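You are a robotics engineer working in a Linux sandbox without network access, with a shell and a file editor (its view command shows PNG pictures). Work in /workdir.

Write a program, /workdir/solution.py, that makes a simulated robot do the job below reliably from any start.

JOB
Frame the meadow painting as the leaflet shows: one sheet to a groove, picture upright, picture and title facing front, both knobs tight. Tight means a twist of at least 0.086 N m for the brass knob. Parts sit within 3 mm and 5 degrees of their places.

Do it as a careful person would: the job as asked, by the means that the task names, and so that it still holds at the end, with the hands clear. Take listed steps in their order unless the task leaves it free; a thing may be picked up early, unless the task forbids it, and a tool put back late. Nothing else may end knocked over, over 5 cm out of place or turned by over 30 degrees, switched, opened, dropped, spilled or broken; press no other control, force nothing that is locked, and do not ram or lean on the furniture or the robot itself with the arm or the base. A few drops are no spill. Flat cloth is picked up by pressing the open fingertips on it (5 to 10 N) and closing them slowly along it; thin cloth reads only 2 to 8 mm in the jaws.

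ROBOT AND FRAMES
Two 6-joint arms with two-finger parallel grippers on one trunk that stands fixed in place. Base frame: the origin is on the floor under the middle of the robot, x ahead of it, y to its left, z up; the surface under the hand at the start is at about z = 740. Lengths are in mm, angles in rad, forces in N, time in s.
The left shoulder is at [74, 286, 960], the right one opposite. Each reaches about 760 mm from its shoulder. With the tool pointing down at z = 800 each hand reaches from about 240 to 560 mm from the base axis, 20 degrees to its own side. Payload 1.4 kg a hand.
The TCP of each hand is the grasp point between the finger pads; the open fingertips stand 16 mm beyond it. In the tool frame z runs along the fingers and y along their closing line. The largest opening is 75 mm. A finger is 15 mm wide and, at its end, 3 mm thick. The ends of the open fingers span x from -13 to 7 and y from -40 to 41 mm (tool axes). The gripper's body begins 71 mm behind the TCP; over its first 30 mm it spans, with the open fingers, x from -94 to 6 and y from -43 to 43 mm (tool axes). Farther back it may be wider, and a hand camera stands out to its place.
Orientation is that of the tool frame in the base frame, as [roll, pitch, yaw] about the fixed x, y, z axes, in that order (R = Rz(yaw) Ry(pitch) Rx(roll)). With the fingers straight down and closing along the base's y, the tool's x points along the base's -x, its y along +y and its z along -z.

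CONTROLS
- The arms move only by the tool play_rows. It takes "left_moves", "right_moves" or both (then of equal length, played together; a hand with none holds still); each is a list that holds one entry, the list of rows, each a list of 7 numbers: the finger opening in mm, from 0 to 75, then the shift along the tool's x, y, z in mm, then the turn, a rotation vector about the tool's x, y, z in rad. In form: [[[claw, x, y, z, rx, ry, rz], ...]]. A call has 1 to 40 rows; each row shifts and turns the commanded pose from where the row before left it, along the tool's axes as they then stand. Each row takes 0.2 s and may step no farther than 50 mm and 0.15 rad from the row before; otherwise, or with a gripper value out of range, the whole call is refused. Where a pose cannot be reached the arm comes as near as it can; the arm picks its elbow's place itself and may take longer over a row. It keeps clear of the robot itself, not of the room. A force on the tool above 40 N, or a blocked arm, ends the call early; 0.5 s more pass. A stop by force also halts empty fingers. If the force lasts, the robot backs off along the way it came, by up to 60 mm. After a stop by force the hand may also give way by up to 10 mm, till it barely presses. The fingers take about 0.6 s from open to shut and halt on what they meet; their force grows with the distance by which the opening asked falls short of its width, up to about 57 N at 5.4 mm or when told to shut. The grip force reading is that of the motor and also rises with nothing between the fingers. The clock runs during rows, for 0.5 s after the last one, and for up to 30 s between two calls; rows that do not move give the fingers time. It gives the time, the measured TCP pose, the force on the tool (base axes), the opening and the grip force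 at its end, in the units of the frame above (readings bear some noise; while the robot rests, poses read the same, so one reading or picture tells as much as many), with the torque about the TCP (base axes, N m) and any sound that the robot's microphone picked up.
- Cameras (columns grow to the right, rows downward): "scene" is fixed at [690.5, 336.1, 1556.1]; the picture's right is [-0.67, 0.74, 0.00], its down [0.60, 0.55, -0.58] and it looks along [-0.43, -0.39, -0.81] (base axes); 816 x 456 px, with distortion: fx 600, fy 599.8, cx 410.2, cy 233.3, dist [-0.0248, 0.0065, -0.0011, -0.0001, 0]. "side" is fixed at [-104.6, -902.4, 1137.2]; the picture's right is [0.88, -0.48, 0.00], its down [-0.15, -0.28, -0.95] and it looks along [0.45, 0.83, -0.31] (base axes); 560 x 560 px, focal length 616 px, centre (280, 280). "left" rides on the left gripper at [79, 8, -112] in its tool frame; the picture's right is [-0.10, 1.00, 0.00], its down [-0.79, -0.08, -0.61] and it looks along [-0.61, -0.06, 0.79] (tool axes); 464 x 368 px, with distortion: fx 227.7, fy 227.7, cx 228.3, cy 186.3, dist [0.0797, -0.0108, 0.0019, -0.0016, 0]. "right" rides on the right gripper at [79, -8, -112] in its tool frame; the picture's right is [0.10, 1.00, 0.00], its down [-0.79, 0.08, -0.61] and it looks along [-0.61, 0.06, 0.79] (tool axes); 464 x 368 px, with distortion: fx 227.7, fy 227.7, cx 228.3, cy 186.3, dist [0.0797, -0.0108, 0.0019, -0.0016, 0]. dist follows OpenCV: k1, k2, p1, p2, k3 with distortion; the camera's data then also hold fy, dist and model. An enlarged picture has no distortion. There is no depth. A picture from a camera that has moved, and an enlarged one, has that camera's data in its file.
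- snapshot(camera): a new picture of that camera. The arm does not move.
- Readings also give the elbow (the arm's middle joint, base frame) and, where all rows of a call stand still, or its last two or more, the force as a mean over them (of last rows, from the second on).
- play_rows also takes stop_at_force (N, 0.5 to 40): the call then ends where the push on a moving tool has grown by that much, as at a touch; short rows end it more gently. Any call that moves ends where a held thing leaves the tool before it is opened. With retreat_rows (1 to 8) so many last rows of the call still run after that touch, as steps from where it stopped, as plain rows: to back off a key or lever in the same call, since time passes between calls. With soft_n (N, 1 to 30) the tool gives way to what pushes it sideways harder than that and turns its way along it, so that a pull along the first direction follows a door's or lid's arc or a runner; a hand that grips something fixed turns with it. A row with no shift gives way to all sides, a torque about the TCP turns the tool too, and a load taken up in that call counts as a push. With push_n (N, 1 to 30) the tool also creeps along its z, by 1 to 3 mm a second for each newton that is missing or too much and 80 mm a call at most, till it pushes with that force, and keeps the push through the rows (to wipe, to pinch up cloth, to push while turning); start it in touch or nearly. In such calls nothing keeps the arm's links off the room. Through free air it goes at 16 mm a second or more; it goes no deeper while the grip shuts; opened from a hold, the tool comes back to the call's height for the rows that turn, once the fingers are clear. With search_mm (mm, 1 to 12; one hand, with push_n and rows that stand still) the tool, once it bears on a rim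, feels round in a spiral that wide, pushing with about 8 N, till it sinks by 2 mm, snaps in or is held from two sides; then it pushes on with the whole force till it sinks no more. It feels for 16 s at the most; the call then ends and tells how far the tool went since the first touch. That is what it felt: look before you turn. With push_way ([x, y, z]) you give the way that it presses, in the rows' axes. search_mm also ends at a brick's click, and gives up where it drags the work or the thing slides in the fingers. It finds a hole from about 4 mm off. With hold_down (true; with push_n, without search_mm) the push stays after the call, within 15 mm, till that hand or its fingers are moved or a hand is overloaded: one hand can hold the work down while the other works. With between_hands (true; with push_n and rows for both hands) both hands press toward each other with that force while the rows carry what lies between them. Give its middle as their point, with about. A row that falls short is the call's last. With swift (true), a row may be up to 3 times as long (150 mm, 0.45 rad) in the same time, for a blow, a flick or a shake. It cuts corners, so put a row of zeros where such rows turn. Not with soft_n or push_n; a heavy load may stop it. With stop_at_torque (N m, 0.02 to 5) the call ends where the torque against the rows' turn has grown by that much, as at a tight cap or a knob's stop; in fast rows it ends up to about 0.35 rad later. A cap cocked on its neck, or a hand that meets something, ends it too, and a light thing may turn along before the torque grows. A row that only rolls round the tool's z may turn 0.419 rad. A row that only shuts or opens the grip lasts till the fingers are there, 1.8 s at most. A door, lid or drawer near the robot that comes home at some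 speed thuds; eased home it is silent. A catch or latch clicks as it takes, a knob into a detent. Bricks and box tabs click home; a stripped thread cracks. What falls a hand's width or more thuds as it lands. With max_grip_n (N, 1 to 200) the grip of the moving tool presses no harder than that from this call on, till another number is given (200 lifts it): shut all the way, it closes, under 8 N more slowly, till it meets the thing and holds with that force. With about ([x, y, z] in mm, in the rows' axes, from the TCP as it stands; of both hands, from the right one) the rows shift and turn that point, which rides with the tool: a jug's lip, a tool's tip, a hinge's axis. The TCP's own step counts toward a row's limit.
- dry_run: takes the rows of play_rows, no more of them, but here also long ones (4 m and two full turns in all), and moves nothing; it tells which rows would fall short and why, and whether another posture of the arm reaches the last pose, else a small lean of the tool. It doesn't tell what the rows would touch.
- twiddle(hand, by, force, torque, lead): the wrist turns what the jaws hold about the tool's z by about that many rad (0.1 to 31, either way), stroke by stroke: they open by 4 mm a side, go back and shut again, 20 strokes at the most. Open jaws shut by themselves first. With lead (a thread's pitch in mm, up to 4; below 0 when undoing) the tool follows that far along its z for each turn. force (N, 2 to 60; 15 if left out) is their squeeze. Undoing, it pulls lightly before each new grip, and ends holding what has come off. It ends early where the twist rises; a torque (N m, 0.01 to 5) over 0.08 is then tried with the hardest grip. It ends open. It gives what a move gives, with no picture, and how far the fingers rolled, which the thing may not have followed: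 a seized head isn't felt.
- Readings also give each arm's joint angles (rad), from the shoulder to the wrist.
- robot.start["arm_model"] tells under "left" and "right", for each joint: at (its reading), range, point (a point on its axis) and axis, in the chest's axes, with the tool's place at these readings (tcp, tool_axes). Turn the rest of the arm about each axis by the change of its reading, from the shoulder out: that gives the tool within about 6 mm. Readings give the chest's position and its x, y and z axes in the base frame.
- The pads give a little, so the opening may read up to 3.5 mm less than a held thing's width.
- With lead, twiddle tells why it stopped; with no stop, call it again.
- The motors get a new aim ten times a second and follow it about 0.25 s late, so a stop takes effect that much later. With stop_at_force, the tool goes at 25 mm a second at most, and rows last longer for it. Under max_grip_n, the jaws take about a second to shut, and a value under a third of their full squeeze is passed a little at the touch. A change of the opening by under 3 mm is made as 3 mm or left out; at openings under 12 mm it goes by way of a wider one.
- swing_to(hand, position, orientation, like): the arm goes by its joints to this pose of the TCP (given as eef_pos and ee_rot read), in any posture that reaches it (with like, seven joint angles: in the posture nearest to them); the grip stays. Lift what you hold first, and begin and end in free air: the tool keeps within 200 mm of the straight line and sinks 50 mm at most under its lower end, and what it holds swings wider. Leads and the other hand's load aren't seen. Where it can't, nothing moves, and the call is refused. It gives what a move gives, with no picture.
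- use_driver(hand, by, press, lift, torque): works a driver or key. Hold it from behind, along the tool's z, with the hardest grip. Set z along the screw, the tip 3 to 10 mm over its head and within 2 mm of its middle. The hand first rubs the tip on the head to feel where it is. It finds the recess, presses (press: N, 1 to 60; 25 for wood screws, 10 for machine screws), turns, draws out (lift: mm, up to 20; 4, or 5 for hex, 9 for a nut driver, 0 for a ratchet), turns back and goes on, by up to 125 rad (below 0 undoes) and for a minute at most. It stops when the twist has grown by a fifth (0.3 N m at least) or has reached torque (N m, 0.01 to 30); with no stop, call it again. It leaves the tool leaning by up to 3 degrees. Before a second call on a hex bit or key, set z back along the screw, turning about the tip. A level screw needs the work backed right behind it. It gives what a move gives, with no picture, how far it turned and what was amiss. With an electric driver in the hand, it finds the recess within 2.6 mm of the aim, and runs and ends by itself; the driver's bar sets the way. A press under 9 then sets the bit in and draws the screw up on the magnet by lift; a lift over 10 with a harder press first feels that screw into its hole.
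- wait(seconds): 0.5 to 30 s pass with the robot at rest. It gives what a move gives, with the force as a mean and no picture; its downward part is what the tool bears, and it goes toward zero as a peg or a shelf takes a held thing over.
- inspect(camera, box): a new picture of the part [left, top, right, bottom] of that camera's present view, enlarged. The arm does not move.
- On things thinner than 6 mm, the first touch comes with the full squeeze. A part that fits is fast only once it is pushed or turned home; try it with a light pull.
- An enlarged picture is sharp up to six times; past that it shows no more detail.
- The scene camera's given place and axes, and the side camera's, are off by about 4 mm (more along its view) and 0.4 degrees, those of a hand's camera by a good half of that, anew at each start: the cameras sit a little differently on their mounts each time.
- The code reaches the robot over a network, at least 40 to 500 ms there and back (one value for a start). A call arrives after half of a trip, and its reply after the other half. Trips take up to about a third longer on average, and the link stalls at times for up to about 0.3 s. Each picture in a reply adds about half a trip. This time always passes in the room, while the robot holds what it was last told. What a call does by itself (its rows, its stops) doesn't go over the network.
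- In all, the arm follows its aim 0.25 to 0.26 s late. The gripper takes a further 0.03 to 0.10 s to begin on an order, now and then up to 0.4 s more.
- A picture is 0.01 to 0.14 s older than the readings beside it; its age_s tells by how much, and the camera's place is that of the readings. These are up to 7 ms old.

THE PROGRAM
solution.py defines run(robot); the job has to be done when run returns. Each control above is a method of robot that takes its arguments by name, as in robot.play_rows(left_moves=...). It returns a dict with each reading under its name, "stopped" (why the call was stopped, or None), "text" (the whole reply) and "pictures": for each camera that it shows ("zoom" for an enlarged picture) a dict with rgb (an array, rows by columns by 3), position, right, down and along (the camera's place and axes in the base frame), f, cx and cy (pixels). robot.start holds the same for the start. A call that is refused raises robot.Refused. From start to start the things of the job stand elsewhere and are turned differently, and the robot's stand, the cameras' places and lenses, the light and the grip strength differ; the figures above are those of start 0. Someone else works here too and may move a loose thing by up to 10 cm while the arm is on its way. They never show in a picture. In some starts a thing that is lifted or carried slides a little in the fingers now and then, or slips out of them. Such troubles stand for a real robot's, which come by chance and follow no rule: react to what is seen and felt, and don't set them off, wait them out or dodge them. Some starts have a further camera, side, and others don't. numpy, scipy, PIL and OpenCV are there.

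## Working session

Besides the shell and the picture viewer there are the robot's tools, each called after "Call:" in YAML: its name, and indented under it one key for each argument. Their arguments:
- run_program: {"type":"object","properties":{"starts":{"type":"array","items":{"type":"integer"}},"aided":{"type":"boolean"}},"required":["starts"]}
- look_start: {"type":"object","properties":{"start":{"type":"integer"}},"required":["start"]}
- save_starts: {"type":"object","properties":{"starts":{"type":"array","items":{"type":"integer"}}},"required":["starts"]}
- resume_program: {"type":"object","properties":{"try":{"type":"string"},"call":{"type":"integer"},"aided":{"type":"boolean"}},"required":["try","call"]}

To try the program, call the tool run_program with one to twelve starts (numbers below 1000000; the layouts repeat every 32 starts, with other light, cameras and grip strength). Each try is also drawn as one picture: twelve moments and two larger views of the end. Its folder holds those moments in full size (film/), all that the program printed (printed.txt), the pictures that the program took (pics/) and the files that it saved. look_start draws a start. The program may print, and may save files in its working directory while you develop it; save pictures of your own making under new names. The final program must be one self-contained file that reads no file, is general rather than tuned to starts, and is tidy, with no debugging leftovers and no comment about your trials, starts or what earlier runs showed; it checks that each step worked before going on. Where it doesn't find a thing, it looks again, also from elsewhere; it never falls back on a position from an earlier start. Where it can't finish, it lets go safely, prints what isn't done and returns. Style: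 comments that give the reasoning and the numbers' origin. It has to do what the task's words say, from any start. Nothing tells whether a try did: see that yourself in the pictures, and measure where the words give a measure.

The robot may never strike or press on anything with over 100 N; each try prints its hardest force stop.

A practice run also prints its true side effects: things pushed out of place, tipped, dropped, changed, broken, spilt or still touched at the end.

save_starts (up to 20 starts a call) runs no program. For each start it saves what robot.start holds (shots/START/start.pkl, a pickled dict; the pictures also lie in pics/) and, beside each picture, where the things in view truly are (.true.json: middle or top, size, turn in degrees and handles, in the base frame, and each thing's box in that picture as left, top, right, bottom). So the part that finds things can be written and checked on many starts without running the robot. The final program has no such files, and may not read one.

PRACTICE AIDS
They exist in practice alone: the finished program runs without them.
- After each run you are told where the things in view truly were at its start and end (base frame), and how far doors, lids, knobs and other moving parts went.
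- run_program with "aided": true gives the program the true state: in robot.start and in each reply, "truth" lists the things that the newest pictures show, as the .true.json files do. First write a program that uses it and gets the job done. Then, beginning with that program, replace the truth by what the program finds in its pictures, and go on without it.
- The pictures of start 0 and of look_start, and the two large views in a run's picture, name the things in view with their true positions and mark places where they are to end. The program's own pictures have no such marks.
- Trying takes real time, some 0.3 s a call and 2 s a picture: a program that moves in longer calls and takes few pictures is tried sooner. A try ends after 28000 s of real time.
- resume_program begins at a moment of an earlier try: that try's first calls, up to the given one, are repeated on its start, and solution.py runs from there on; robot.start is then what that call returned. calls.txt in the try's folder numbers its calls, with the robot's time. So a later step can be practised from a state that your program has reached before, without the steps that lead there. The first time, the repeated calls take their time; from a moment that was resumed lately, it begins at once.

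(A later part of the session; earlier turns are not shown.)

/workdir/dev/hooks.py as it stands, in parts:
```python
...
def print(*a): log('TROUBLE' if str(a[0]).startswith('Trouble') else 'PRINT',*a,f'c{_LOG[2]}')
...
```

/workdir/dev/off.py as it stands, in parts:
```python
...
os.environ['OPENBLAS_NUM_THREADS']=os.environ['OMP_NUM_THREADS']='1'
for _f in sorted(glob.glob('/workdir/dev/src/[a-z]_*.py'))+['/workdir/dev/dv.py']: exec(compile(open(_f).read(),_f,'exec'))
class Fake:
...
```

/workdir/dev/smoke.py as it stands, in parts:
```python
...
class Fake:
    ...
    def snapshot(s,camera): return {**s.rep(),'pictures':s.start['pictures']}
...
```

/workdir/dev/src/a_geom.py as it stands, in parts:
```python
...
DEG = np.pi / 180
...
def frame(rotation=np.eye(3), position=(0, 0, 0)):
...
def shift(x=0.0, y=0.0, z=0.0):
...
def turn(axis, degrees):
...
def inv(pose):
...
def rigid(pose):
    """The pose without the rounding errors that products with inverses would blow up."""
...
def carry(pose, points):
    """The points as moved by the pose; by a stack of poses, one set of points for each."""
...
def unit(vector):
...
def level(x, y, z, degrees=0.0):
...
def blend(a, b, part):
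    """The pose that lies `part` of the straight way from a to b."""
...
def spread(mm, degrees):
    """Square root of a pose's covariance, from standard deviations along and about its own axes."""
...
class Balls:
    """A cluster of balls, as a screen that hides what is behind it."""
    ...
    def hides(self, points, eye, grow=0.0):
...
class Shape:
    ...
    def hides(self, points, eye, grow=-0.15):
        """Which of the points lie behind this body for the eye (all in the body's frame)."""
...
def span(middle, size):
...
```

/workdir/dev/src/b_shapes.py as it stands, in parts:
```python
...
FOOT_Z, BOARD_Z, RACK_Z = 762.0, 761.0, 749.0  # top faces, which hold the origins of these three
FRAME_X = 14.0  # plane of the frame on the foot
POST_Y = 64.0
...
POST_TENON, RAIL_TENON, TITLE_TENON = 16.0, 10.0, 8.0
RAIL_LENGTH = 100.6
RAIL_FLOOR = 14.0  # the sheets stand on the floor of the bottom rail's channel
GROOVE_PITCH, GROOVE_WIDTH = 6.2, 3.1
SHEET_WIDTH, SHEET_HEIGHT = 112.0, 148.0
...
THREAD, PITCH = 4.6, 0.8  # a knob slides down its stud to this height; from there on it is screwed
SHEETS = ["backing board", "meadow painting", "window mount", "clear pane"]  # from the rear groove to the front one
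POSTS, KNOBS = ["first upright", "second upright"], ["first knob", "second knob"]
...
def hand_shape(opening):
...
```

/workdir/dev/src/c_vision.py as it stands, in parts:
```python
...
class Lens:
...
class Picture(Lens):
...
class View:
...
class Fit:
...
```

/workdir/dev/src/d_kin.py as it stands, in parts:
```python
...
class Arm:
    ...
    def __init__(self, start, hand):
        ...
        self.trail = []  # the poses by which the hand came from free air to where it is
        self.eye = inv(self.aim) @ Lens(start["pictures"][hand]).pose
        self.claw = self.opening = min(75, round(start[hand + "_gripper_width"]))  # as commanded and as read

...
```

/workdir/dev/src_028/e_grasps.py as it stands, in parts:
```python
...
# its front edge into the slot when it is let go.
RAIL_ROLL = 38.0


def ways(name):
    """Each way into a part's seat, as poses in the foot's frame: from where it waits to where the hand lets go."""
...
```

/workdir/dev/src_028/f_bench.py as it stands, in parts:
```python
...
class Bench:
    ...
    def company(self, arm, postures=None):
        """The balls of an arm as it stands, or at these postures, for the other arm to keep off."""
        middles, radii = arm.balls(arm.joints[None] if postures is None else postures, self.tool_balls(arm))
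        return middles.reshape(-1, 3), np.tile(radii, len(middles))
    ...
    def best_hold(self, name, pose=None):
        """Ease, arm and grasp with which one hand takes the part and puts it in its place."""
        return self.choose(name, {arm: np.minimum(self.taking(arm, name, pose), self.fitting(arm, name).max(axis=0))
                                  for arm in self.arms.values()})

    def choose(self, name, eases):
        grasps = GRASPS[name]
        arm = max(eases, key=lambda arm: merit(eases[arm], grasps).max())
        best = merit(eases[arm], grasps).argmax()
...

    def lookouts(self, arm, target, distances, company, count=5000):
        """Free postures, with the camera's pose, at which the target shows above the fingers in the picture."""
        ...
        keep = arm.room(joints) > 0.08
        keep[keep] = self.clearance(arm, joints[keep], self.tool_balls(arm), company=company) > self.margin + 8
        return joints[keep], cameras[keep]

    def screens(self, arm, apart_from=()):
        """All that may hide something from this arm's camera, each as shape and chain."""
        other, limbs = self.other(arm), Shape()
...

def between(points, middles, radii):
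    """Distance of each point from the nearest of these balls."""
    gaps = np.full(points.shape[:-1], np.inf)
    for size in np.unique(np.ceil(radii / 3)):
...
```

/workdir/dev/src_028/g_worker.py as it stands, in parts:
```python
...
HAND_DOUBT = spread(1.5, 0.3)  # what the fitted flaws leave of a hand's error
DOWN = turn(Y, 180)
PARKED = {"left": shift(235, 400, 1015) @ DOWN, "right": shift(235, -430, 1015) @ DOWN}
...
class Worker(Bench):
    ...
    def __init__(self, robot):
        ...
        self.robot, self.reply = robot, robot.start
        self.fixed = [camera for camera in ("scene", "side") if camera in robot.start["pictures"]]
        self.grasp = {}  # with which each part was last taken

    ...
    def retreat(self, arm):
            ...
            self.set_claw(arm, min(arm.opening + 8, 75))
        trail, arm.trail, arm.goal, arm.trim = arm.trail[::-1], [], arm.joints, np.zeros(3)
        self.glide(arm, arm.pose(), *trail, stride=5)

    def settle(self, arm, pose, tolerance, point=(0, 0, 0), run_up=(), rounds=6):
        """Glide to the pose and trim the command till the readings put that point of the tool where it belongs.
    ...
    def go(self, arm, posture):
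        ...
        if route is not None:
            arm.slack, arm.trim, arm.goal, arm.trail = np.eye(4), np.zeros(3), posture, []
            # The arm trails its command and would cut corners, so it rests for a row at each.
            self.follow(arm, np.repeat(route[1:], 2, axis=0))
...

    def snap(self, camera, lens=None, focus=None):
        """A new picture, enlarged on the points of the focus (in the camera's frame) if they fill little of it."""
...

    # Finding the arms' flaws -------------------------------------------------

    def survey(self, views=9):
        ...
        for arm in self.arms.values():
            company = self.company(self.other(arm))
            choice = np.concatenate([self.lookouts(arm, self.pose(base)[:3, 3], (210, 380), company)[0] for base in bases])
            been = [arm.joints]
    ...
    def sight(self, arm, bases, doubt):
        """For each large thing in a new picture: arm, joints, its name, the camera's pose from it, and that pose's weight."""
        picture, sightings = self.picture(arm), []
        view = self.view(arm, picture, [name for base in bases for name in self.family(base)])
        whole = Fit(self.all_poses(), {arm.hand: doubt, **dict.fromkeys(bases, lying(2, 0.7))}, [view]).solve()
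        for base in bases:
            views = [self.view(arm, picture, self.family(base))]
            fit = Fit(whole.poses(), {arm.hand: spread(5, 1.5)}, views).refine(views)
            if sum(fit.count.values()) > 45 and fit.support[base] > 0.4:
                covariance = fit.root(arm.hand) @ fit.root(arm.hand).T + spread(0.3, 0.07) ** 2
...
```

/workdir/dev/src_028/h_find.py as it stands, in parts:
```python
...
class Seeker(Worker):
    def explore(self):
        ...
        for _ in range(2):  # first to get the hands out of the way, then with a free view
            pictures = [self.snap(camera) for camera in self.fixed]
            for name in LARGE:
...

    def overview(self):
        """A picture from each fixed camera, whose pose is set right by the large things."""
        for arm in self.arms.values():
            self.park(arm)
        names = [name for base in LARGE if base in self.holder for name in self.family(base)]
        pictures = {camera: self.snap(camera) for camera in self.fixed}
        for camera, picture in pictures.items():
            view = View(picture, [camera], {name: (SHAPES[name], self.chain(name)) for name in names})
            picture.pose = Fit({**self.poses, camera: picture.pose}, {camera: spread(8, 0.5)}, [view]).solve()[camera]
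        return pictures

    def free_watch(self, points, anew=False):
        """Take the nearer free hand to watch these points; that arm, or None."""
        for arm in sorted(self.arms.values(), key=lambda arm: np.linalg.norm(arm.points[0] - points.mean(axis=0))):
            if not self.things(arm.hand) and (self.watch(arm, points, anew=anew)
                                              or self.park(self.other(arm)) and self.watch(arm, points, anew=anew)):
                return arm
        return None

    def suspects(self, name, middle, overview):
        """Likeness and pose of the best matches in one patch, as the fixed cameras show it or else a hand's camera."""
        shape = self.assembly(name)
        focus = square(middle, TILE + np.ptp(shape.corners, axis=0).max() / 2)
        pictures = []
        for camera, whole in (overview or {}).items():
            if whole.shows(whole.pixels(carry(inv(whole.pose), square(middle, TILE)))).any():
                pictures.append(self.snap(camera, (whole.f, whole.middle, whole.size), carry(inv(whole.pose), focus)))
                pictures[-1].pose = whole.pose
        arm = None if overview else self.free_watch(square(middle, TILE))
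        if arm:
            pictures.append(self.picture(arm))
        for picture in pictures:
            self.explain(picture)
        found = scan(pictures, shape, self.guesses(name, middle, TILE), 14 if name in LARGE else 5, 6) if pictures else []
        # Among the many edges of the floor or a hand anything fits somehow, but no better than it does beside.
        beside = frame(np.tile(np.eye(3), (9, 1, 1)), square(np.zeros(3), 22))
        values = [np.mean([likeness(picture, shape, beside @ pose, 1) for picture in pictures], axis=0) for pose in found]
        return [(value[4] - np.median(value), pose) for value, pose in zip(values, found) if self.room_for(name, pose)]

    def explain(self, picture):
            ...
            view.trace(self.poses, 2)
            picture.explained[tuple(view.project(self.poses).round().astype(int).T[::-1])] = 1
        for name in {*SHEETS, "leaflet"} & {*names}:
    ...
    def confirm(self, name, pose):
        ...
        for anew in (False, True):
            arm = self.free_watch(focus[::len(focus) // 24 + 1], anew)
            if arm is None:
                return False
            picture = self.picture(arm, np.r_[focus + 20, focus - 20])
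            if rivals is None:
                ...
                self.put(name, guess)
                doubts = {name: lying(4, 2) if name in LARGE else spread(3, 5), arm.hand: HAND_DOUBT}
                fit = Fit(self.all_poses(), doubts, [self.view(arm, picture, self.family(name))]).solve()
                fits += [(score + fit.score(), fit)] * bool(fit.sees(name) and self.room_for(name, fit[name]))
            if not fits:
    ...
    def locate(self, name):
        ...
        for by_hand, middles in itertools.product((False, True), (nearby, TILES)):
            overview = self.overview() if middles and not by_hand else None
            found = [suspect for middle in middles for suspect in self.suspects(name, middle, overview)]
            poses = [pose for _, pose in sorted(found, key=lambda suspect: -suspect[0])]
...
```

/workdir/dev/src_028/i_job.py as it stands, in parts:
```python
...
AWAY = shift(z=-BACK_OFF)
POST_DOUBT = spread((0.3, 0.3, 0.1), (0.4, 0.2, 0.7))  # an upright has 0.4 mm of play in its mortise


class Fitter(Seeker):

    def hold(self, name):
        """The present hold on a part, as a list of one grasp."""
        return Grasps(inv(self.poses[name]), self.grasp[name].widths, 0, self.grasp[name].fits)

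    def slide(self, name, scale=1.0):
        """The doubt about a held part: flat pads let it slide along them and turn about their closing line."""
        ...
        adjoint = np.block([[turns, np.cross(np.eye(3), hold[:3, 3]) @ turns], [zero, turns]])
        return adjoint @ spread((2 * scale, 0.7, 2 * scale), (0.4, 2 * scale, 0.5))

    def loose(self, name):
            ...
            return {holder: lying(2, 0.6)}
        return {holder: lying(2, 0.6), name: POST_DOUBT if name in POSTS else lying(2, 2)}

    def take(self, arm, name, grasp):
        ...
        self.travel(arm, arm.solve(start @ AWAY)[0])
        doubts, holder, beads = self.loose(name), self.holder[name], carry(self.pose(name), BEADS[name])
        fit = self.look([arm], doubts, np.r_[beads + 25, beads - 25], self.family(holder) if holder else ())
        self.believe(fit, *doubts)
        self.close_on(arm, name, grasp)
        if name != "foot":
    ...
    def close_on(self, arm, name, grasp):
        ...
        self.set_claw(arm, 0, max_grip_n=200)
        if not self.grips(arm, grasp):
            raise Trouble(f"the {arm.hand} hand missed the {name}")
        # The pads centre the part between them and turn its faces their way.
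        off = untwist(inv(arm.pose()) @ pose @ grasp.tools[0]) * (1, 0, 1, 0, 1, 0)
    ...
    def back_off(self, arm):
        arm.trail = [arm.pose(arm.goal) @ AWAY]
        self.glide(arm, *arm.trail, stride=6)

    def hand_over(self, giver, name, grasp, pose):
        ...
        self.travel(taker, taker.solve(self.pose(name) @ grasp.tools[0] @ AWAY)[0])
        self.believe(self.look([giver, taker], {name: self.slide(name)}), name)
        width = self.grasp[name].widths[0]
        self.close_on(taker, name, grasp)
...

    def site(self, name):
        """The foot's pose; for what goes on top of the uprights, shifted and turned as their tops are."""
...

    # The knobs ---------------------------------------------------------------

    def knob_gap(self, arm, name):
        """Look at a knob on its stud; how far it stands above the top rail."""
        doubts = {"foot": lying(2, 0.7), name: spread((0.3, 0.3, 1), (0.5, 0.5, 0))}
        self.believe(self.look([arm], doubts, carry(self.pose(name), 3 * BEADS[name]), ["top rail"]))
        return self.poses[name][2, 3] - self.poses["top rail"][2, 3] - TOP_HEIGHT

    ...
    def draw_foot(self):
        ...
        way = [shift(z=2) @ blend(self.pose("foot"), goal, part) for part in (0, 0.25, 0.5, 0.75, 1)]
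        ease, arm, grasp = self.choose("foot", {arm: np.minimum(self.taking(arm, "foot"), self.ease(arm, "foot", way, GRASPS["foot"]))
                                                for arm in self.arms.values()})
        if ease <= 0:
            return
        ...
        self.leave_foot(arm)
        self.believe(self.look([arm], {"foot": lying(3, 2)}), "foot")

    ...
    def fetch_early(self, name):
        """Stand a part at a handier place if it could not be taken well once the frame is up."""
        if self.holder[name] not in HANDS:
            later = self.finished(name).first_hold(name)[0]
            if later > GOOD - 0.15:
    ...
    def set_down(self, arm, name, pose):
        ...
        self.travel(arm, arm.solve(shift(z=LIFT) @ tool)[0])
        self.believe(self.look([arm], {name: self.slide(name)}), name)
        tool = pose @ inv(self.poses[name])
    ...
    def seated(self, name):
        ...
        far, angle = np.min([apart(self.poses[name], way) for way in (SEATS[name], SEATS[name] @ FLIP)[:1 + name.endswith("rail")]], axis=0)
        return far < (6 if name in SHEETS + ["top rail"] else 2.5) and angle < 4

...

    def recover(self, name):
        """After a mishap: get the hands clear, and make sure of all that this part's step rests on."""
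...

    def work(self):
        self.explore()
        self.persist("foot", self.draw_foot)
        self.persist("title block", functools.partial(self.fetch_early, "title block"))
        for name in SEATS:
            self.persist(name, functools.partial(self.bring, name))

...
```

```bash
cd /workdir; cat > /tmp/e3.py <<'E'
import sys,re;sys.path.insert(0,'dev');from sub import sub
def between(f,a,b,new):
    p='/workdir/dev/src/'+f;s=open(p).read();i=s.index(a);j=s.index(b,i);open(p,'w').write(s[:i]+new+s[j:])
sub('g_worker.py','''DOWN = turn(Y, 180)''','''FIXED_DOUBT = spread(2, 0.1)  # and what is left of a fixed camera's, once it is set right
DOWN = turn(Y, 180)''')
sub('g_worker.py','''        self.fixed = [camera for camera in ("scene", "side") if camera in robot.start["pictures"]]
''','''        self.lenses = {camera: Lens(data) for camera, data in robot.start["pictures"].items()}
        self.fixed = [camera for camera in self.lenses if camera not in HANDS]
''')
between('g_worker.py','    def snap(self','    # Finding the arms','''    def lens(self, camera):
        arm = self.arms.get(camera)
        return self.lenses[camera].at(arm.pose() @ arm.camera()) if arm else self.lenses[camera]

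    def picture(self, camera, focus=None):
        """A new picture with its true pose, enlarged on the points of the focus if they fill little of it."""
        lens = self.lens(camera)
        pixels = np.array([(0, 0), lens.size]) if focus is None else lens.pixels(carry(inv(lens.pose), focus))
        low, high = np.clip(pixels.min(axis=0) - 8, 0, lens.size), np.clip(pixels.max(axis=0) + 8, 0, lens.size)
        # Past four times, the edges are wider than the fit's reach.
        half = lens.size * np.clip(((high - low) / lens.size).max(), 0.25, 1) / 2
        middle = np.clip((low + high) / 2, half, lens.size - half)
        if half[0] < 0.42 * lens.size[0]:
            box = [int(edge) for edge in (*(middle - half), *(middle + half))]
            picture = Picture(self.robot.inspect(camera=camera, box=box)["pictures"]["zoom"])
        else:
            picture = Picture(self.robot.snapshot(camera=camera)["pictures"][camera])
        if camera in HANDS:
            # The arm creeps on after a move; the picture's own place is the newest reading.
            arm = self.arms[camera]
            arm.joints = arm.inverse(picture.pose @ inv(arm.eye))[0]
        picture.pose = self.lens(camera).pose
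        return picture

    def view(self, camera, lens, names, eye=None):
        """The view of these things through a lens. Unless its chain is given, a hand's camera rides on the hand."""
        eye = eye or ([camera, self.arms[camera].camera()] if camera in HANDS else [lens.pose, camera])
        screens = [(SHAPES[name], self.chain(name)) for name in self.holder if name not in names]
        for hand, arm in self.arms.items():
            if hand == camera:
                screens.append((hand_shape(arm.opening), eye + [inv(arm.camera())]))
            else:
                middles, radii = arm.balls(arm.joints[None], hand_balls(arm.opening)[-6:])
                screens.append((Balls(middles[0], radii), []))
                screens.append((hand_shape(arm.opening), [hand if self.things(hand) else arm.pose()]))
        return View(lens, eye, {name: (SHAPES[name], self.chain(name)) for name in names}, screens)

    def all_poses(self):
        return {**self.poses, **{hand: arm.pose() for hand, arm in self.arms.items()}}

    def match(self, views, doubts):
        """Fit the views' bodies, of which the first is the one that matters most."""
        eyes = {link: FIXED_DOUBT if link in self.fixed else HAND_DOUBT
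                for view in views for link in view.camera if isinstance(link, str)}
        poses, doubts = {**dict.fromkeys(eyes, np.eye(4)), **self.all_poses()}, {**eyes, **doubts}
        name, *around = views[0].bodies
        fit = Fit(poses, doubts, views).solve(name)
        if fit.support(name) > 0.72 and not fit.misses(*around):
            return fit
        # Things slip and get pushed, so they are also sought farther off; that needs clearly better evidence.
        wider = Fit(poses, {thing: (5 if thing == name else 2.5) * doubt for thing, doubt in doubts.items()}, views)
        return wider if wider.solve(name).score() > fit.score() + 8 else fit

    def believe(self, fit):
        """Take over the fitted poses, unless the first body, or the others as a whole, are not there."""
        missing = [names[0] for names in (fit.bodies[:1], fit.bodies[1:]) if fit.misses(*names)]
        if missing:
            self.lost |= {name for name in missing if self.holder[name] not in HANDS}
            raise Trouble(f"the {missing[-1]} is not where it should be")
        for name in fit.free:
            if name in HANDS:
                arm = self.arms[name]
                arm.slack = rigid(fit[name] @ inv(fit.prior[name]) @ arm.slack)
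            elif name in self.poses:
                self.poses[name] = fit[name]

    def look(self, cameras, doubts, focus=None, beside=()):
        """Correct the doubted things' poses by those cameras that show the first of them, or else by the fixed ones."""
        names = list(dict.fromkeys([*doubts, *beside]))

        def shows(camera):
            view = self.view(camera, self.lens(camera), names[:1], [self.lens(camera).pose])
            view.trace(self.all_poses(), 2)
            return len(view.seen) >= 15

        cameras = list(filter(shows, cameras)) or list(filter(shows, self.fixed))
        if cameras:
            self.believe(self.match([self.view(camera, self.picture(camera, focus), names) for camera in cameras], doubts))

    def watch(self, arm, target, cost):
        """Take the arm's camera to look at the target from where the cost, a function of its lens, is low."""
        joints, cameras = self.lookouts(arm, target, (170, 400))
        costs = np.linalg.norm((joints - arm.joints) * LEVERS, axis=1) / 4000
        costs += np.linalg.norm(target - cameras[:, :3, 3], axis=1) / 400
        pick = np.argsort(costs + self.random.random(len(costs)))[:90]
        costs = costs[pick] + [cost(self.lenses[arm.hand].at(cameras[k])) for k in pick]
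        return any(self.go(arm, joints[k]) for k in pick[np.argsort(costs)][:5])

''')
sub('g_worker.py','''            company = self.company(self.other(arm))
            choice = np.concatenate([self.lookouts(arm, self.pose(base)[:3, 3], (210, 380), company)[0] for base in bases])''',
'''            choice = np.concatenate([self.lookouts(arm, self.pose(base)[:3, 3], (210, 380))[0] for base in bases])''')
sub('g_worker.py','''        picture, sightings = self.picture(arm), []
        view = self.view(arm, picture, [name''','''        picture, sightings = self.picture(arm.hand), []
        view = self.view(arm.hand, picture, [name''')
sub('g_worker.py','''            views = [self.view(arm, picture, self.family(base))]
            fit = Fit(whole.poses(), {arm.hand: spread(5, 1.5)}, views).refine(views)
            if sum(fit.count.values()) > 45 and fit.support[base] > 0.4:''','''            views = [self.view(arm.hand, picture, self.family(base))]
            fit = Fit(whole.poses(), {arm.hand: spread(5, 1.5)}, views).refine(views, self.family(base))
            if sum(fit.count.values()) > 45 and fit.support(base) > 0.4:''')
sub('g_worker.py','''            arm.slack, arm.trim, arm.goal, arm.trail = np.eye(4), np.zeros(3), posture, []
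''','''            arm.slack, arm.trim, arm.goal, arm.trail, arm.ahead = np.eye(4), np.zeros(3), posture, [], []
''')
sub('g_worker.py','''point=(0, 0, 0), run_up=(), rounds=6):''','''point=(0, 0, 0), run_up=(), rounds=5):''')
sub('d_kin.py','''        self.eye = inv''','''        self.ahead = []  # the postures that it is about to pass
        self.eye = inv''')
sub('f_bench.py','''        """The balls of an arm as it stands, or at these postures, for the other arm to keep off."""
        middles, radii = arm.balls(arm.joints[None] if postures is None else postures, self.tool_balls(arm))''',
'''        """The balls of an arm as it stands and will soon stand, or at these postures, for the other arm to keep off."""
        middles, radii = arm.balls(np.array([arm.joints, *arm.ahead]) if postures is None else postures, self.tool_balls(arm))''')
sub('f_bench.py','''distances, company, count=5000):''','''distances, count=5000):''')
sub('f_bench.py','''        keep[keep] = self.clearance(arm, joints[keep], self.tool_balls(arm), company=company) > self.margin + 8
''','''        gaps = self.clearance(arm, joints[keep], self.tool_balls(arm), company=self.company(self.other(arm)))
        keep[keep] = gaps > self.margin + 8
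''')
between('f_bench.py','\n    def screens(self','\n\ndef between(','')
# seeker
sub('h_find.py','''pictures = [self.snap(camera) for camera in self.fixed]''','''pictures = [self.picture(camera) for camera in self.fixed]''')
between('h_find.py','    def overview(self','        for picture in pictures:\n            self.explain','''    def overview(self):
        """Clear the fixed cameras' view, and set their poses right by the large things."""
        for arm in self.arms.values():
            self.park(arm)
        names = [name for base in LARGE if base in self.holder for name in self.family(base)]
        for camera in self.fixed:
            view = self.view(camera, self.picture(camera), names)
            fit = Fit({**self.all_poses(), camera: np.eye(4)}, {camera: spread(8, 0.5)}, [view]).solve()
            self.lenses[camera].pose = rigid(view.picture.pose @ fit[camera])

    def free_watch(self, points, anew=False):
        """Take the nearer free hand to where its camera shows most of the points; that hand, or None.

        With `anew`, a view that differs from the present one is preferred.
        """
        target, poses = points.mean(axis=0), self.all_poses()

        def cost(lens):
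            sight, old = (unit(target - each.pose[:3, 3]) for each in (lens, self.lens(arm.hand)))
            hidden = ~lens.shows(carry(inv(lens.pose), points) * (1.1, 1.1, 1))
            for shape, chain in self.view(arm.hand, lens, [], [lens.pose]).screens:
                to_body = inv(place(poses, chain))
                hidden |= shape.hides(carry(to_body, points), carry(to_body, lens.pose[:3, 3]))
            # Steep views show no heights, flat ones no holes.
            return 3 * hidden.mean() + abs(sight[2] + 0.65) - anew * min(2 * np.linalg.norm(sight - old), 1)

        for arm in sorted(self.arms.values(), key=lambda arm: np.linalg.norm(arm.points[0] - target)):
            if not self.things(arm.hand) and (self.watch(arm, target, cost)
                                              or self.park(self.other(arm)) and self.watch(arm, target, cost)):
                return arm.hand
        return None

    def suspects(self, name, middle, by_hand):
        """Likeness and pose of the best matches in one patch, as the fixed cameras show it or a hand's camera."""
        shape, patch = self.assembly(name), square(middle, TILE)
        cameras = [self.free_watch(patch)] if by_hand else self.fixed
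        pictures = [self.picture(camera, square(middle, TILE + np.ptp(shape.corners, axis=0).max() / 2)) for camera in cameras
                    if camera and self.lens(camera).shows(carry(inv(self.lens(camera).pose), patch)).any()]
''')
sub('h_find.py','''            picture.explained[tuple(view.project(self.poses).round()''','''            picture.explained[tuple(picture.pixels(view.seen).round()''')
sub('h_find.py','''            arm = self.free_watch(focus[::len(focus) // 24 + 1], anew)
            if arm is None:
                return False
            picture = self.picture(arm, np.r_''','''            hand = self.free_watch(focus[::len(focus) // 24 + 1], anew)
            if hand is None:
                return False
            picture = self.picture(hand, np.r_''')
sub('h_find.py','''spread(3, 5), arm.hand: HAND_DOUBT}
                fit = Fit(self.all_poses(), doubts, [self.view(arm, picture, self.family(name))]).solve()
                fits += [(score + fit.score(), fit)] * bool(fit.sees(name) and''','''spread(3, 5), hand: HAND_DOUBT}
                fit = Fit(self.all_poses(), doubts, [self.view(hand, picture, self.family(name))]).solve()
                fits += [(score + fit.score(), fit)] * bool(fit.sees(*fit.bodies) and''')
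sub('h_find.py','''            overview = self.overview() if middles and not by_hand else None
            found = [suspect for middle in middles for suspect in self.suspects(name, middle, overview)]''','''            if middles and not by_hand:
                self.overview()
            found = [suspect for middle in middles for suspect in self.suspects(name, middle, by_hand)]''')
# grasps
sub('e_grasps.py','''def ways(name):''','''# The points that have to meet an opening, in the part's frame.
SPOTS = {**dict.fromkeys(POSTS, [(0, 0, -POST_TENON)]), **dict.fromkeys(KNOBS, [(0, 0, 0)]),
         **dict.fromkeys(SHEETS, [(0, y, 0) for y in span(0, SHEET_WIDTH)]), "title block": [(0, 0, -TITLE_TENON)],
         "top rail": [(0, -POST_Y, 0), (0, POST_Y, 0)], "bottom rail": [(0, y, 0) for y in span(0, RAIL_LENGTH)]}
# Where shut fingertips press home the parts that are let go early. Behind its middle, the press also rights the rail.
PRESSES = {"bottom rail": Grasps().add([(5, y, RAIL_FLOOR) for y in (-5, 5)], Y, 0, range(-60, -29, 5)),
           **dict.fromkeys(SHEETS, Grasps().add([(0, y, SHEET_HEIGHT) for y in (-20, 0, 20)], X, 0, TILTS)
                           .add([(0, 0, SHEET_HEIGHT)], Y, 0, range(-30, 31, 10)))}


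def ways(name):''')
sub('e_grasps.py','''RAIL_ROLL = 38.0


# The points''','''RAIL_ROLL = 38.0

# The points''')
sub('f_bench.py','''    def choose(self, name, eases):
        grasps = GRASPS[name]
''','''    def choose(self, grasps, eases):
''')
sub('f_bench.py','''        return self.choose(name, {arm: np.minimum(self.taking(arm, name, pose), self.fitting(arm, name).max(axis=0))
                                  for arm in self.arms.values()})''','''        return self.choose(GRASPS[name], {arm: np.minimum(self.taking(arm, name, pose), self.fitting(arm, name).max(axis=0))
                                          for arm in self.arms.values()})''')
# job
between('i_job.py','POST_DOUBT =','class Fitter','''# The play of the parts in the frame. An upright has 0.4 mm in its mortise, and tilts at a touch.
PLAY = {**dict.fromkeys(POSTS, spread((0.3, 0.3, 0.15), (0.6, 0.5, 1))), "bottom rail": spread(0.3, 0.2),
        "top rail": spread((1, 1, 0.3), (0.3, 0.5, 0.5))}
# How far from its seat a part may be when it has been let go.
LEEWAY = {**dict.fromkeys(SEATS, spread((1, 1, 1.5), 0.7)), "bottom rail": spread((1.5, 0.5, 1.5), (0.5, 6, 0.7)),
          **dict.fromkeys(SHEETS, spread((0.4, 0.6, 4), (0.7, 0.2, 0.3)))}


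def vagueness(information):
    """The doubt in mm that this information leaves about some spots. Their height matters least."""
    return np.sqrt(np.einsum("sii,i->s", np.linalg.inv(information + np.eye(3) / 3 ** 2), [1, 1, 0.25]).mean())


def around(points, reach):
    return np.concatenate([points + corner for corner in itertools.product((-reach, reach), repeat=3)])


''')
sub('i_job.py','''class Fitter(Seeker):
''','''class Fitter(Seeker):

    failures = 0  # of the present step
''')
sub('i_job.py','''    def slide(self, name, scale=1.0):''','''    def slide(self, name):''')
sub('i_job.py','''spread((2 * scale, 0.7, 2 * scale), (0.4, 2 * scale, 0.5))''','''spread((1.5, 0.4, 1.5), (0.3, 1.3, 0.4))''')
sub('i_job.py','''{holder: lying(2, 0.6), name: POST_DOUBT if name in POSTS else lying(2, 2)}''','''{name: PLAY[name] if name in POSTS else lying(2, 2), holder: lying(2, 0.6)}''')
sub('i_job.py','''        doubts, holder, beads = self.loose(name), self.holder[name], carry(self.pose(name), BEADS[name])
        fit = self.look([arm], doubts, np.r_[beads + 25, beads - 25], self.family(holder) if holder else ())
        self.believe(fit, *doubts)
''','''        holder, focus = self.holder[name], around(carry(self.pose(name), SHAPES[name].corners), 20)
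        self.look([arm.hand], self.loose(name), focus, self.family(holder) if holder else ())
''')
sub('i_job.py','''        if not self.grips(arm, grasp):
            raise''','''        if not self.grips(arm, grasp):
            self.lost |= set() if self.holder[name] in HANDS else set(self.loose(name))
            raise''')
sub('i_job.py','''        self.believe(self.look([giver, taker], {name: self.slide(name)}), name)
''','''        self.look(HANDS, {name: self.slide(name), giver.hand: HAND_DOUBT})
''')
between('i_job.py','    def site(self','    # The knobs ---','''    # Fitting -----------------------------------------------------------------

    def site(self, name, side=0):
        """The foot's pose. For what goes on the uprights, it is turned and shifted as their tops are, or one side's."""
        foot, seat = self.pose("foot"), SEATS[name]
        if not seat[2, 3]:
            return foot
        side = np.sign(seat[1, 3]) or side
        tops = np.array([carry(self.poses[post], (0, 0, seat[2, 3] + DEPTHS[name])) for post in POSTS])
        middle, across = (1 - side, 1 + side) @ tops / 2, np.arctan2(*(tops[1] - tops[0])[:2]) / DEG
        return foot @ level(*middle[:2], 0, -across) @ shift(-FRAME_X, -side * POST_Y)

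    def framework(self):
        """The doubts about the foot and the wooden parts on it."""
        for post in set(POSTS) & set(self.things("foot")):
            # Left alone an upright settles, so what was last seen of its tilt only counts in part.
            self.poses[post] = blend(SEATS[post], self.poses[post], 0.6)
        return {"foot": lying(2, 0.7), **{name: PLAY[name] for name in self.things("foot") if name in PLAY}}

    def measure(self, arm, name):
        """Fit the held part and the frame. The free hand looks from new sides till no direction is left in doubt."""
        observer, doubts = self.other(arm), {name: self.slide(name), **self.framework()}
        spots, views, known, fit = carry(self.pose(name), SPOTS[name]), [], np.zeros((1, 3, 3)), None

        def promise(camera, lens):
            return self.view(camera, lens, list(doubts), [lens.pose]).insight(self.all_poses(), name, spots)

        def shoot(camera):
            picture = self.picture(camera, around(spots, 26))
            # The observer may move on, so each of its pictures has an error of its own.
            eye = [picture.pose, f"picture {len(views)}"] if camera == observer.hand else None
            views.append(self.view(camera, picture, list(doubts), eye))

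        for camera in (arm.hand, observer.hand, *self.fixed):
            told = promise(camera, self.lens(camera))
            if np.einsum("sii->s", told).max() > 3:  # a fifth of what a good view tells
                shoot(camera)
                known = known + told
        for _ in range(3):
            # Two good views that are 40 degrees apart leave 0.8 mm.
            if vagueness(known) > (0.55 if self.failures else 0.8) and self.watch(
                    observer, spots.mean(axis=0), lambda lens: 4 * vagueness(known + promise(observer.hand, lens))):
                shoot(observer.hand)
            elif fit:
                break
            if not views:
                raise Trouble(f"no camera can see the {name}")
            fit = self.match(views, {**doubts, arm.hand: HAND_DOUBT})
            known = sum(view.insight(fit.poses(), name, spots, found=True) for view in views)
        self.believe(fit)

    def tools(self, name, poses, side=0):
        """The tool's poses at which the held part has these poses in the frame of its site."""
        return self.site(name, side) @ np.array(poses) @ inv(self.poses[name])

    def steer(self, arm, name, *poses, side=0, stride=2):
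        self.glide(arm, *self.tools(name, poses, side), stride=stride)

    def aim_at(self, arm, name, start, pose, point, side=0, check=None):
        """Come from the start and bring that point of the part to where it is at this pose, as the cameras see it."""
        onward, miss = unit(pose[:3, 3] - start[:3, 3]), np.inf
        for _ in range(4):
            first, last = self.tools(name, [start, pose], side)
            self.settle(arm, last, 0.7, carry(self.poses[name], point), [first])
            if np.linalg.norm(miss) < 2:  # so small a correction needs no new look
                return
            self.measure(arm, name)
            if check:
                check()
            miss = carry(inv(self.site(name, side)) @ self.pose(name), point) - carry(pose, point)
            if np.linalg.norm(np.cross(miss, onward)) < 0.8 and abs(miss @ onward) < 1.5:
                return

    def lag(self, arm, onward):
        """How far the hand stays short of where it was sent, along a direction in the foot's frame."""
        return (arm.pose(arm.goal) - arm.pose())[:3, 3] @ self.pose("foot")[:3, :3] @ onward

    def above(self, name):
        """Height of a part over its seat."""
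        return (inv(self.pose("foot")) @ self.pose(name))[2, 3] - SEATS[name][2, 3]

    def insert(self, arm, name, way):
        """Lower a part with tenons or holes into its seat. Their chamfers catch it from 1.9 mm off."""
        depth, seat = DEPTHS[name], shift(z=SEATS[name][2, 3] - way[-1][2, 3]) @ way[-1]
        self.aim_at(arm, name, shift(z=depth + 10) @ seat, shift(z=depth + 3) @ seat, np.mean(SPOTS[name], axis=0))
        # The arm gives 2 mm for each newton, so going past the rim or the seat only presses lightly.
        self.steer(arm, name, shift(z=depth - 7) @ seat)
        if self.above(name) > depth - 1.7:
            # A knob that has caught its thread would lift the frame, so it takes a look to say that it is not on.
            self.measure(arm, name)
            if self.above(name) > depth - 1.7:
                raise Trouble(f"the {name} did not go in")
        if name not in KNOBS:
            self.steer(arm, name, shift(z=-4) @ seat, stride=2.5)
            self.measure(arm, name)
            if self.above(name) > 1.7:
                raise Trouble(f"the {name} did not go home")
        self.steer(arm, name, shift(z=-1) @ way[-1])

    def thread(self, arm, name, mouth, gate, width):
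        """Get a part in between the uprights, where it has 1 mm of room a side at most.

        Tipped by 5 degrees, it goes in by one corner; that pushes its upright aside to make room for the other. At
        the pose `mouth` the part's leading edge lies along the y of the `gate`, and it goes on against the gate's z.
        """
        def tipped(side, out, height, degrees=5):
            corner = side * width / 2
            return gate @ shift(0, corner + side * out, height) @ turn(X, -degrees * side) @ shift(0, -corner) @ inv(gate) @ mouth

        def corner(side):
            return carry(inv(mouth) @ gate, (0, side * width / 2, 0))

        def advance(pose, side):
            self.steer(arm, name, pose, side=side)
            if self.lag(arm, -gate[:3, 2]) > 3.8:  # friction alone makes up to 2 mm
                raise Trouble(f"a corner of the {name} met an upright")

        def check(side, depth):
            post = POSTS[side > 0]
            across, _, height = carry(inv(self.pose(post) @ inv(SEATS[post]) @ gate) @ self.pose(name), corner(side))
            if height > -depth or name in SHEETS and abs(across) > GROOVE_PITCH / 2:
                raise Trouble(f"a corner of the {name} missed its way")

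        side = max((-1, 1), key=lambda side: arm.room(arm.solve(self.tools(name, [tipped(side, -2.5, 4)])))[0])
        self.steer(arm, name, tipped(side, 0, 12, 0), stride=10)
        self.aim_at(arm, name, tipped(side, -2.5, 11), tipped(side, -2.5, 4), corner(side), side)
        advance(tipped(side, -2.5, -4.5), side)
        self.aim_at(arm, name, tipped(side, 1.5, -3), tipped(side, 1.5, -6), corner(-side), -side, lambda: check(side, 2.5))
        advance(tipped(side, 1.5, -14.5), -side)
        self.steer(arm, name, tipped(side, 1, -20, 1))
        self.measure(arm, name)
        check(side, 10)
        check(-side, 10)

    def fit_sheet(self, arm, name, way):
        mouth = shift(z=DEPTHS[name]) @ SEATS[name]
        self.thread(arm, name, mouth, mouth, SHEET_WIDTH)
        tips = carry(self.tools(name, way[-1]), [(-6, 0, 16), (6, 0, 16)])[:, 2].min()
        # However the sheet sits in the fingers, their tips stop just above the sheets that are in.
        end = shift(z=FOOT_Z + RAIL_FLOOR + SHEET_HEIGHT + 3.5 - tips) @ way[-1]
        self.steer(arm, name, shift(z=-30) @ mouth, end, stride=7)

    def fit_rail(self, arm, name, way):
        corners = carry(way[1], SHAPES[name].corners)
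        lead = corners[corners[:, 0].argmax()]
        gate = shift(FRAME_X - 16, 0, lead[2]) @ turn(Y, -90)
        self.thread(arm, name, shift(FRAME_X - 16 - lead[0]) @ way[1], gate, RAIL_LENGTH)
        self.steer(arm, name, way[1], shift(z=12) @ way[-1], stride=3)
        self.aim_at(arm, name, shift(z=12) @ way[-1], shift(z=5) @ way[-1], (0, 0, -RAIL_TENON))
        self.steer(arm, name, shift(z=-1) @ way[-1])
        self.set_claw(arm, open_width(name, 32))
        # The front finger follows the rail up to where its front face belongs, which pushes the tenon into the slot.
        tool = inv(self.pose("foot")) @ arm.pose()
        tip = min(carry(tool, [(0, side * arm.opening / 2, 16) for side in (-1, 1)]), key=lambda tip: tip[0])
        self.glide(arm, *(self.pose("foot") @ shift(x, 0, 7 - tip[2]) @ tool for x in (2, FRAME_X - 14 - tip[0])), stride=1.5)

    def fit_part(self, arm, name):
        way = ways(name)[self.fitting(arm, name, self.hold(name))[:, 0].argmax()]
        tools = self.tools(name, way)
        tools = np.r_[tools, tools[-1:] @ AWAY]
        self.make_way(arm, tools)
        self.travel(arm, arm.solve(tools[0])[0])
        arm.ahead = arm.solve(tools)
        self.measure(arm, name)
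        (self.fit_sheet if name in SHEETS else self.fit_rail if name == "bottom rail" else self.insert)(arm, name, way)
        self.let_go(arm, name, "foot", 14)
        self.check(name)

    def check(self, name):
        """See how a part sits that should now be in its seat."""
        self.poses[name] = shift(z=THREAD * (name in KNOBS)) @ SEATS[name]
        doubts = {name: None, **self.framework(), name: LEEWAY[name]}
        self.look(list(self.lenses), doubts, around(carry(self.pose(name), SHAPES[name].corners), 12))

    def press(self, name):
        """Press a part home with shut fingertips: from 7 mm past its seat, the soft arm does so with about 4 N."""
        pose, seat = self.pose(name), self.pose("foot") @ SEATS[name]
        start, end = shift(z=max(self.above(name), 0) + 10) @ seat, shift(z=-7) @ seat
        ease, arm, push = self.choose(PRESSES[name], {arm: self.ease(arm, name, [seat, start], PRESSES[name])
                                                      for arm in self.arms.values()})
        if ease <= 0:
            raise Trouble(f"no hand can press the {name} home")
        start, end = start @ push.tools[0], end @ push.tools[0]
        self.make_way(arm, [start @ AWAY, start, end])
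        self.set_claw(arm, 0)
        self.travel(arm, arm.solve(start @ AWAY)[0])
        self.look([arm.hand], self.framework())
        start, end = self.pose(name) @ inv(pose) @ np.array([start, end])
        self.settle(arm, start, 1)
        self.glide(arm, end, stride=3)
        self.retreat(arm)
        self.set_claw(arm, 40)
        self.check(name)

''')
sub('i_job.py','''        doubts = {"foot": lying(2, 0.7), name: spread((0.3, 0.3, 1), (0.5, 0.5, 0))}
        self.believe(self.look([arm], doubts, carry(self.pose(name), 3 * BEADS[name]), ["top rail"]))
''','''        doubts = {name: spread((0.3, 0.3, 1), (0.5, 0.5, 0)), "foot": lying(2, 0.7)}
        self.look([arm.hand], doubts, carry(self.pose(name), 3 * BEADS[name]), ["top rail"])
''')
sub('i_job.py','''        ease, arm, grasp = self.choose("foot", {arm: np.minimum(self.taking(arm, "foot"), self.ease(arm, "foot", way, GRASPS["foot"]))
                                                for arm in self.arms.values()})
''','''        eases = {arm: np.minimum(self.taking(arm, "foot"), self.ease(arm, "foot", way, GRASPS["foot"])) for arm in self.arms.values()}
        ease, arm, grasp = self.choose(GRASPS["foot"], eases)
''')
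sub('i_job.py','''self.believe(self.look([arm], {"foot": lying(3, 2)}), "foot")''','''self.look([arm.hand], {"foot": lying(3, 2)})''')
sub('i_job.py','''self.believe(self.look([arm], {name: self.slide(name)}), name)''','''self.look([arm.hand], {name: self.slide(name)})''')
sub('i_job.py','''        return far < (6 if name in SHEETS + ["top rail"] else 2.5) and angle < 4''','''        # The top rail goes along with the uprights' tilt.
        return far < (5 if name == "top rail" else 2.2) and angle < 3.5''')
sub('i_job.py','''            if self.holder[name] not in HANDS:
                ease, arm, grasp = self.first_hold(name)''','''            if self.holder[name] == "foot" and name in PRESSES:
                self.press(name)
            elif self.holder[name] not in HANDS:
                ease, arm, grasp = self.first_hold(name)''')
between('i_job.py','    def recover(self','    def work(self','''    def recover(self):
        """After a mishap: get the hands clear, and find what has gone missing."""
        for arm in self.arms.values():
            if self.holder["foot"] == arm.hand:
                self.leave_foot(arm)
            for held in self.things(arm.hand):
                if arm.claw > 0:
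                    self.let_go(arm, held, None)
            self.retreat(arm)
        for name in SHAPES:  # the large things come first
            if name in self.lost:
                self.locate(name)

    def persist(self, step, *arguments, tries=10):
        for self.failures in range(tries):
            try:
                if self.failures:
                    self.recover()
                return step(*arguments)
            except Trouble as trouble:
                print(f"Trouble: {trouble}.")
        raise Trouble(f"{tries} tries at one step have failed")

''')
sub('i_job.py','''        self.persist("foot", self.draw_foot)
        self.persist("title block", functools.partial(self.fetch_early, "title block"))
        for name in SEATS:
            self.persist(name, functools.partial(self.bring, name))''','''        self.persist(self.draw_foot)
        self.persist(self.fetch_early, "title block")
        for name in SEATS:
            self.persist(self.bring, name)''')
sub('i_job.py','''        arm.trail = [arm.pose(arm.goal) @ AWAY]
''','''        arm.trail, arm.ahead = [arm.pose(arm.goal) @ AWAY], []
''')
sub('g_worker.py','''        trail, arm.trail, arm.goal, arm.trim = arm.trail[::-1], [], arm.joints, np.zeros(3)
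''','''        trail, arm.trail, arm.ahead, arm.goal, arm.trim = arm.trail[::-1], [], [], arm.joints, np.zeros(3)
''')
E
python /tmp/e3.py; grep -n "def look" -A3 dev/src/g_worker.py | head -5
```

```text
216:    def look(self, cameras, doubts, focus=None, beside=()):
217-        """Correct the doubted things' poses by those cameras that show the first of them, or else by the fixed ones."""
218-        names = list(dict.fromkeys([*doubts, *beside]))
219-
```

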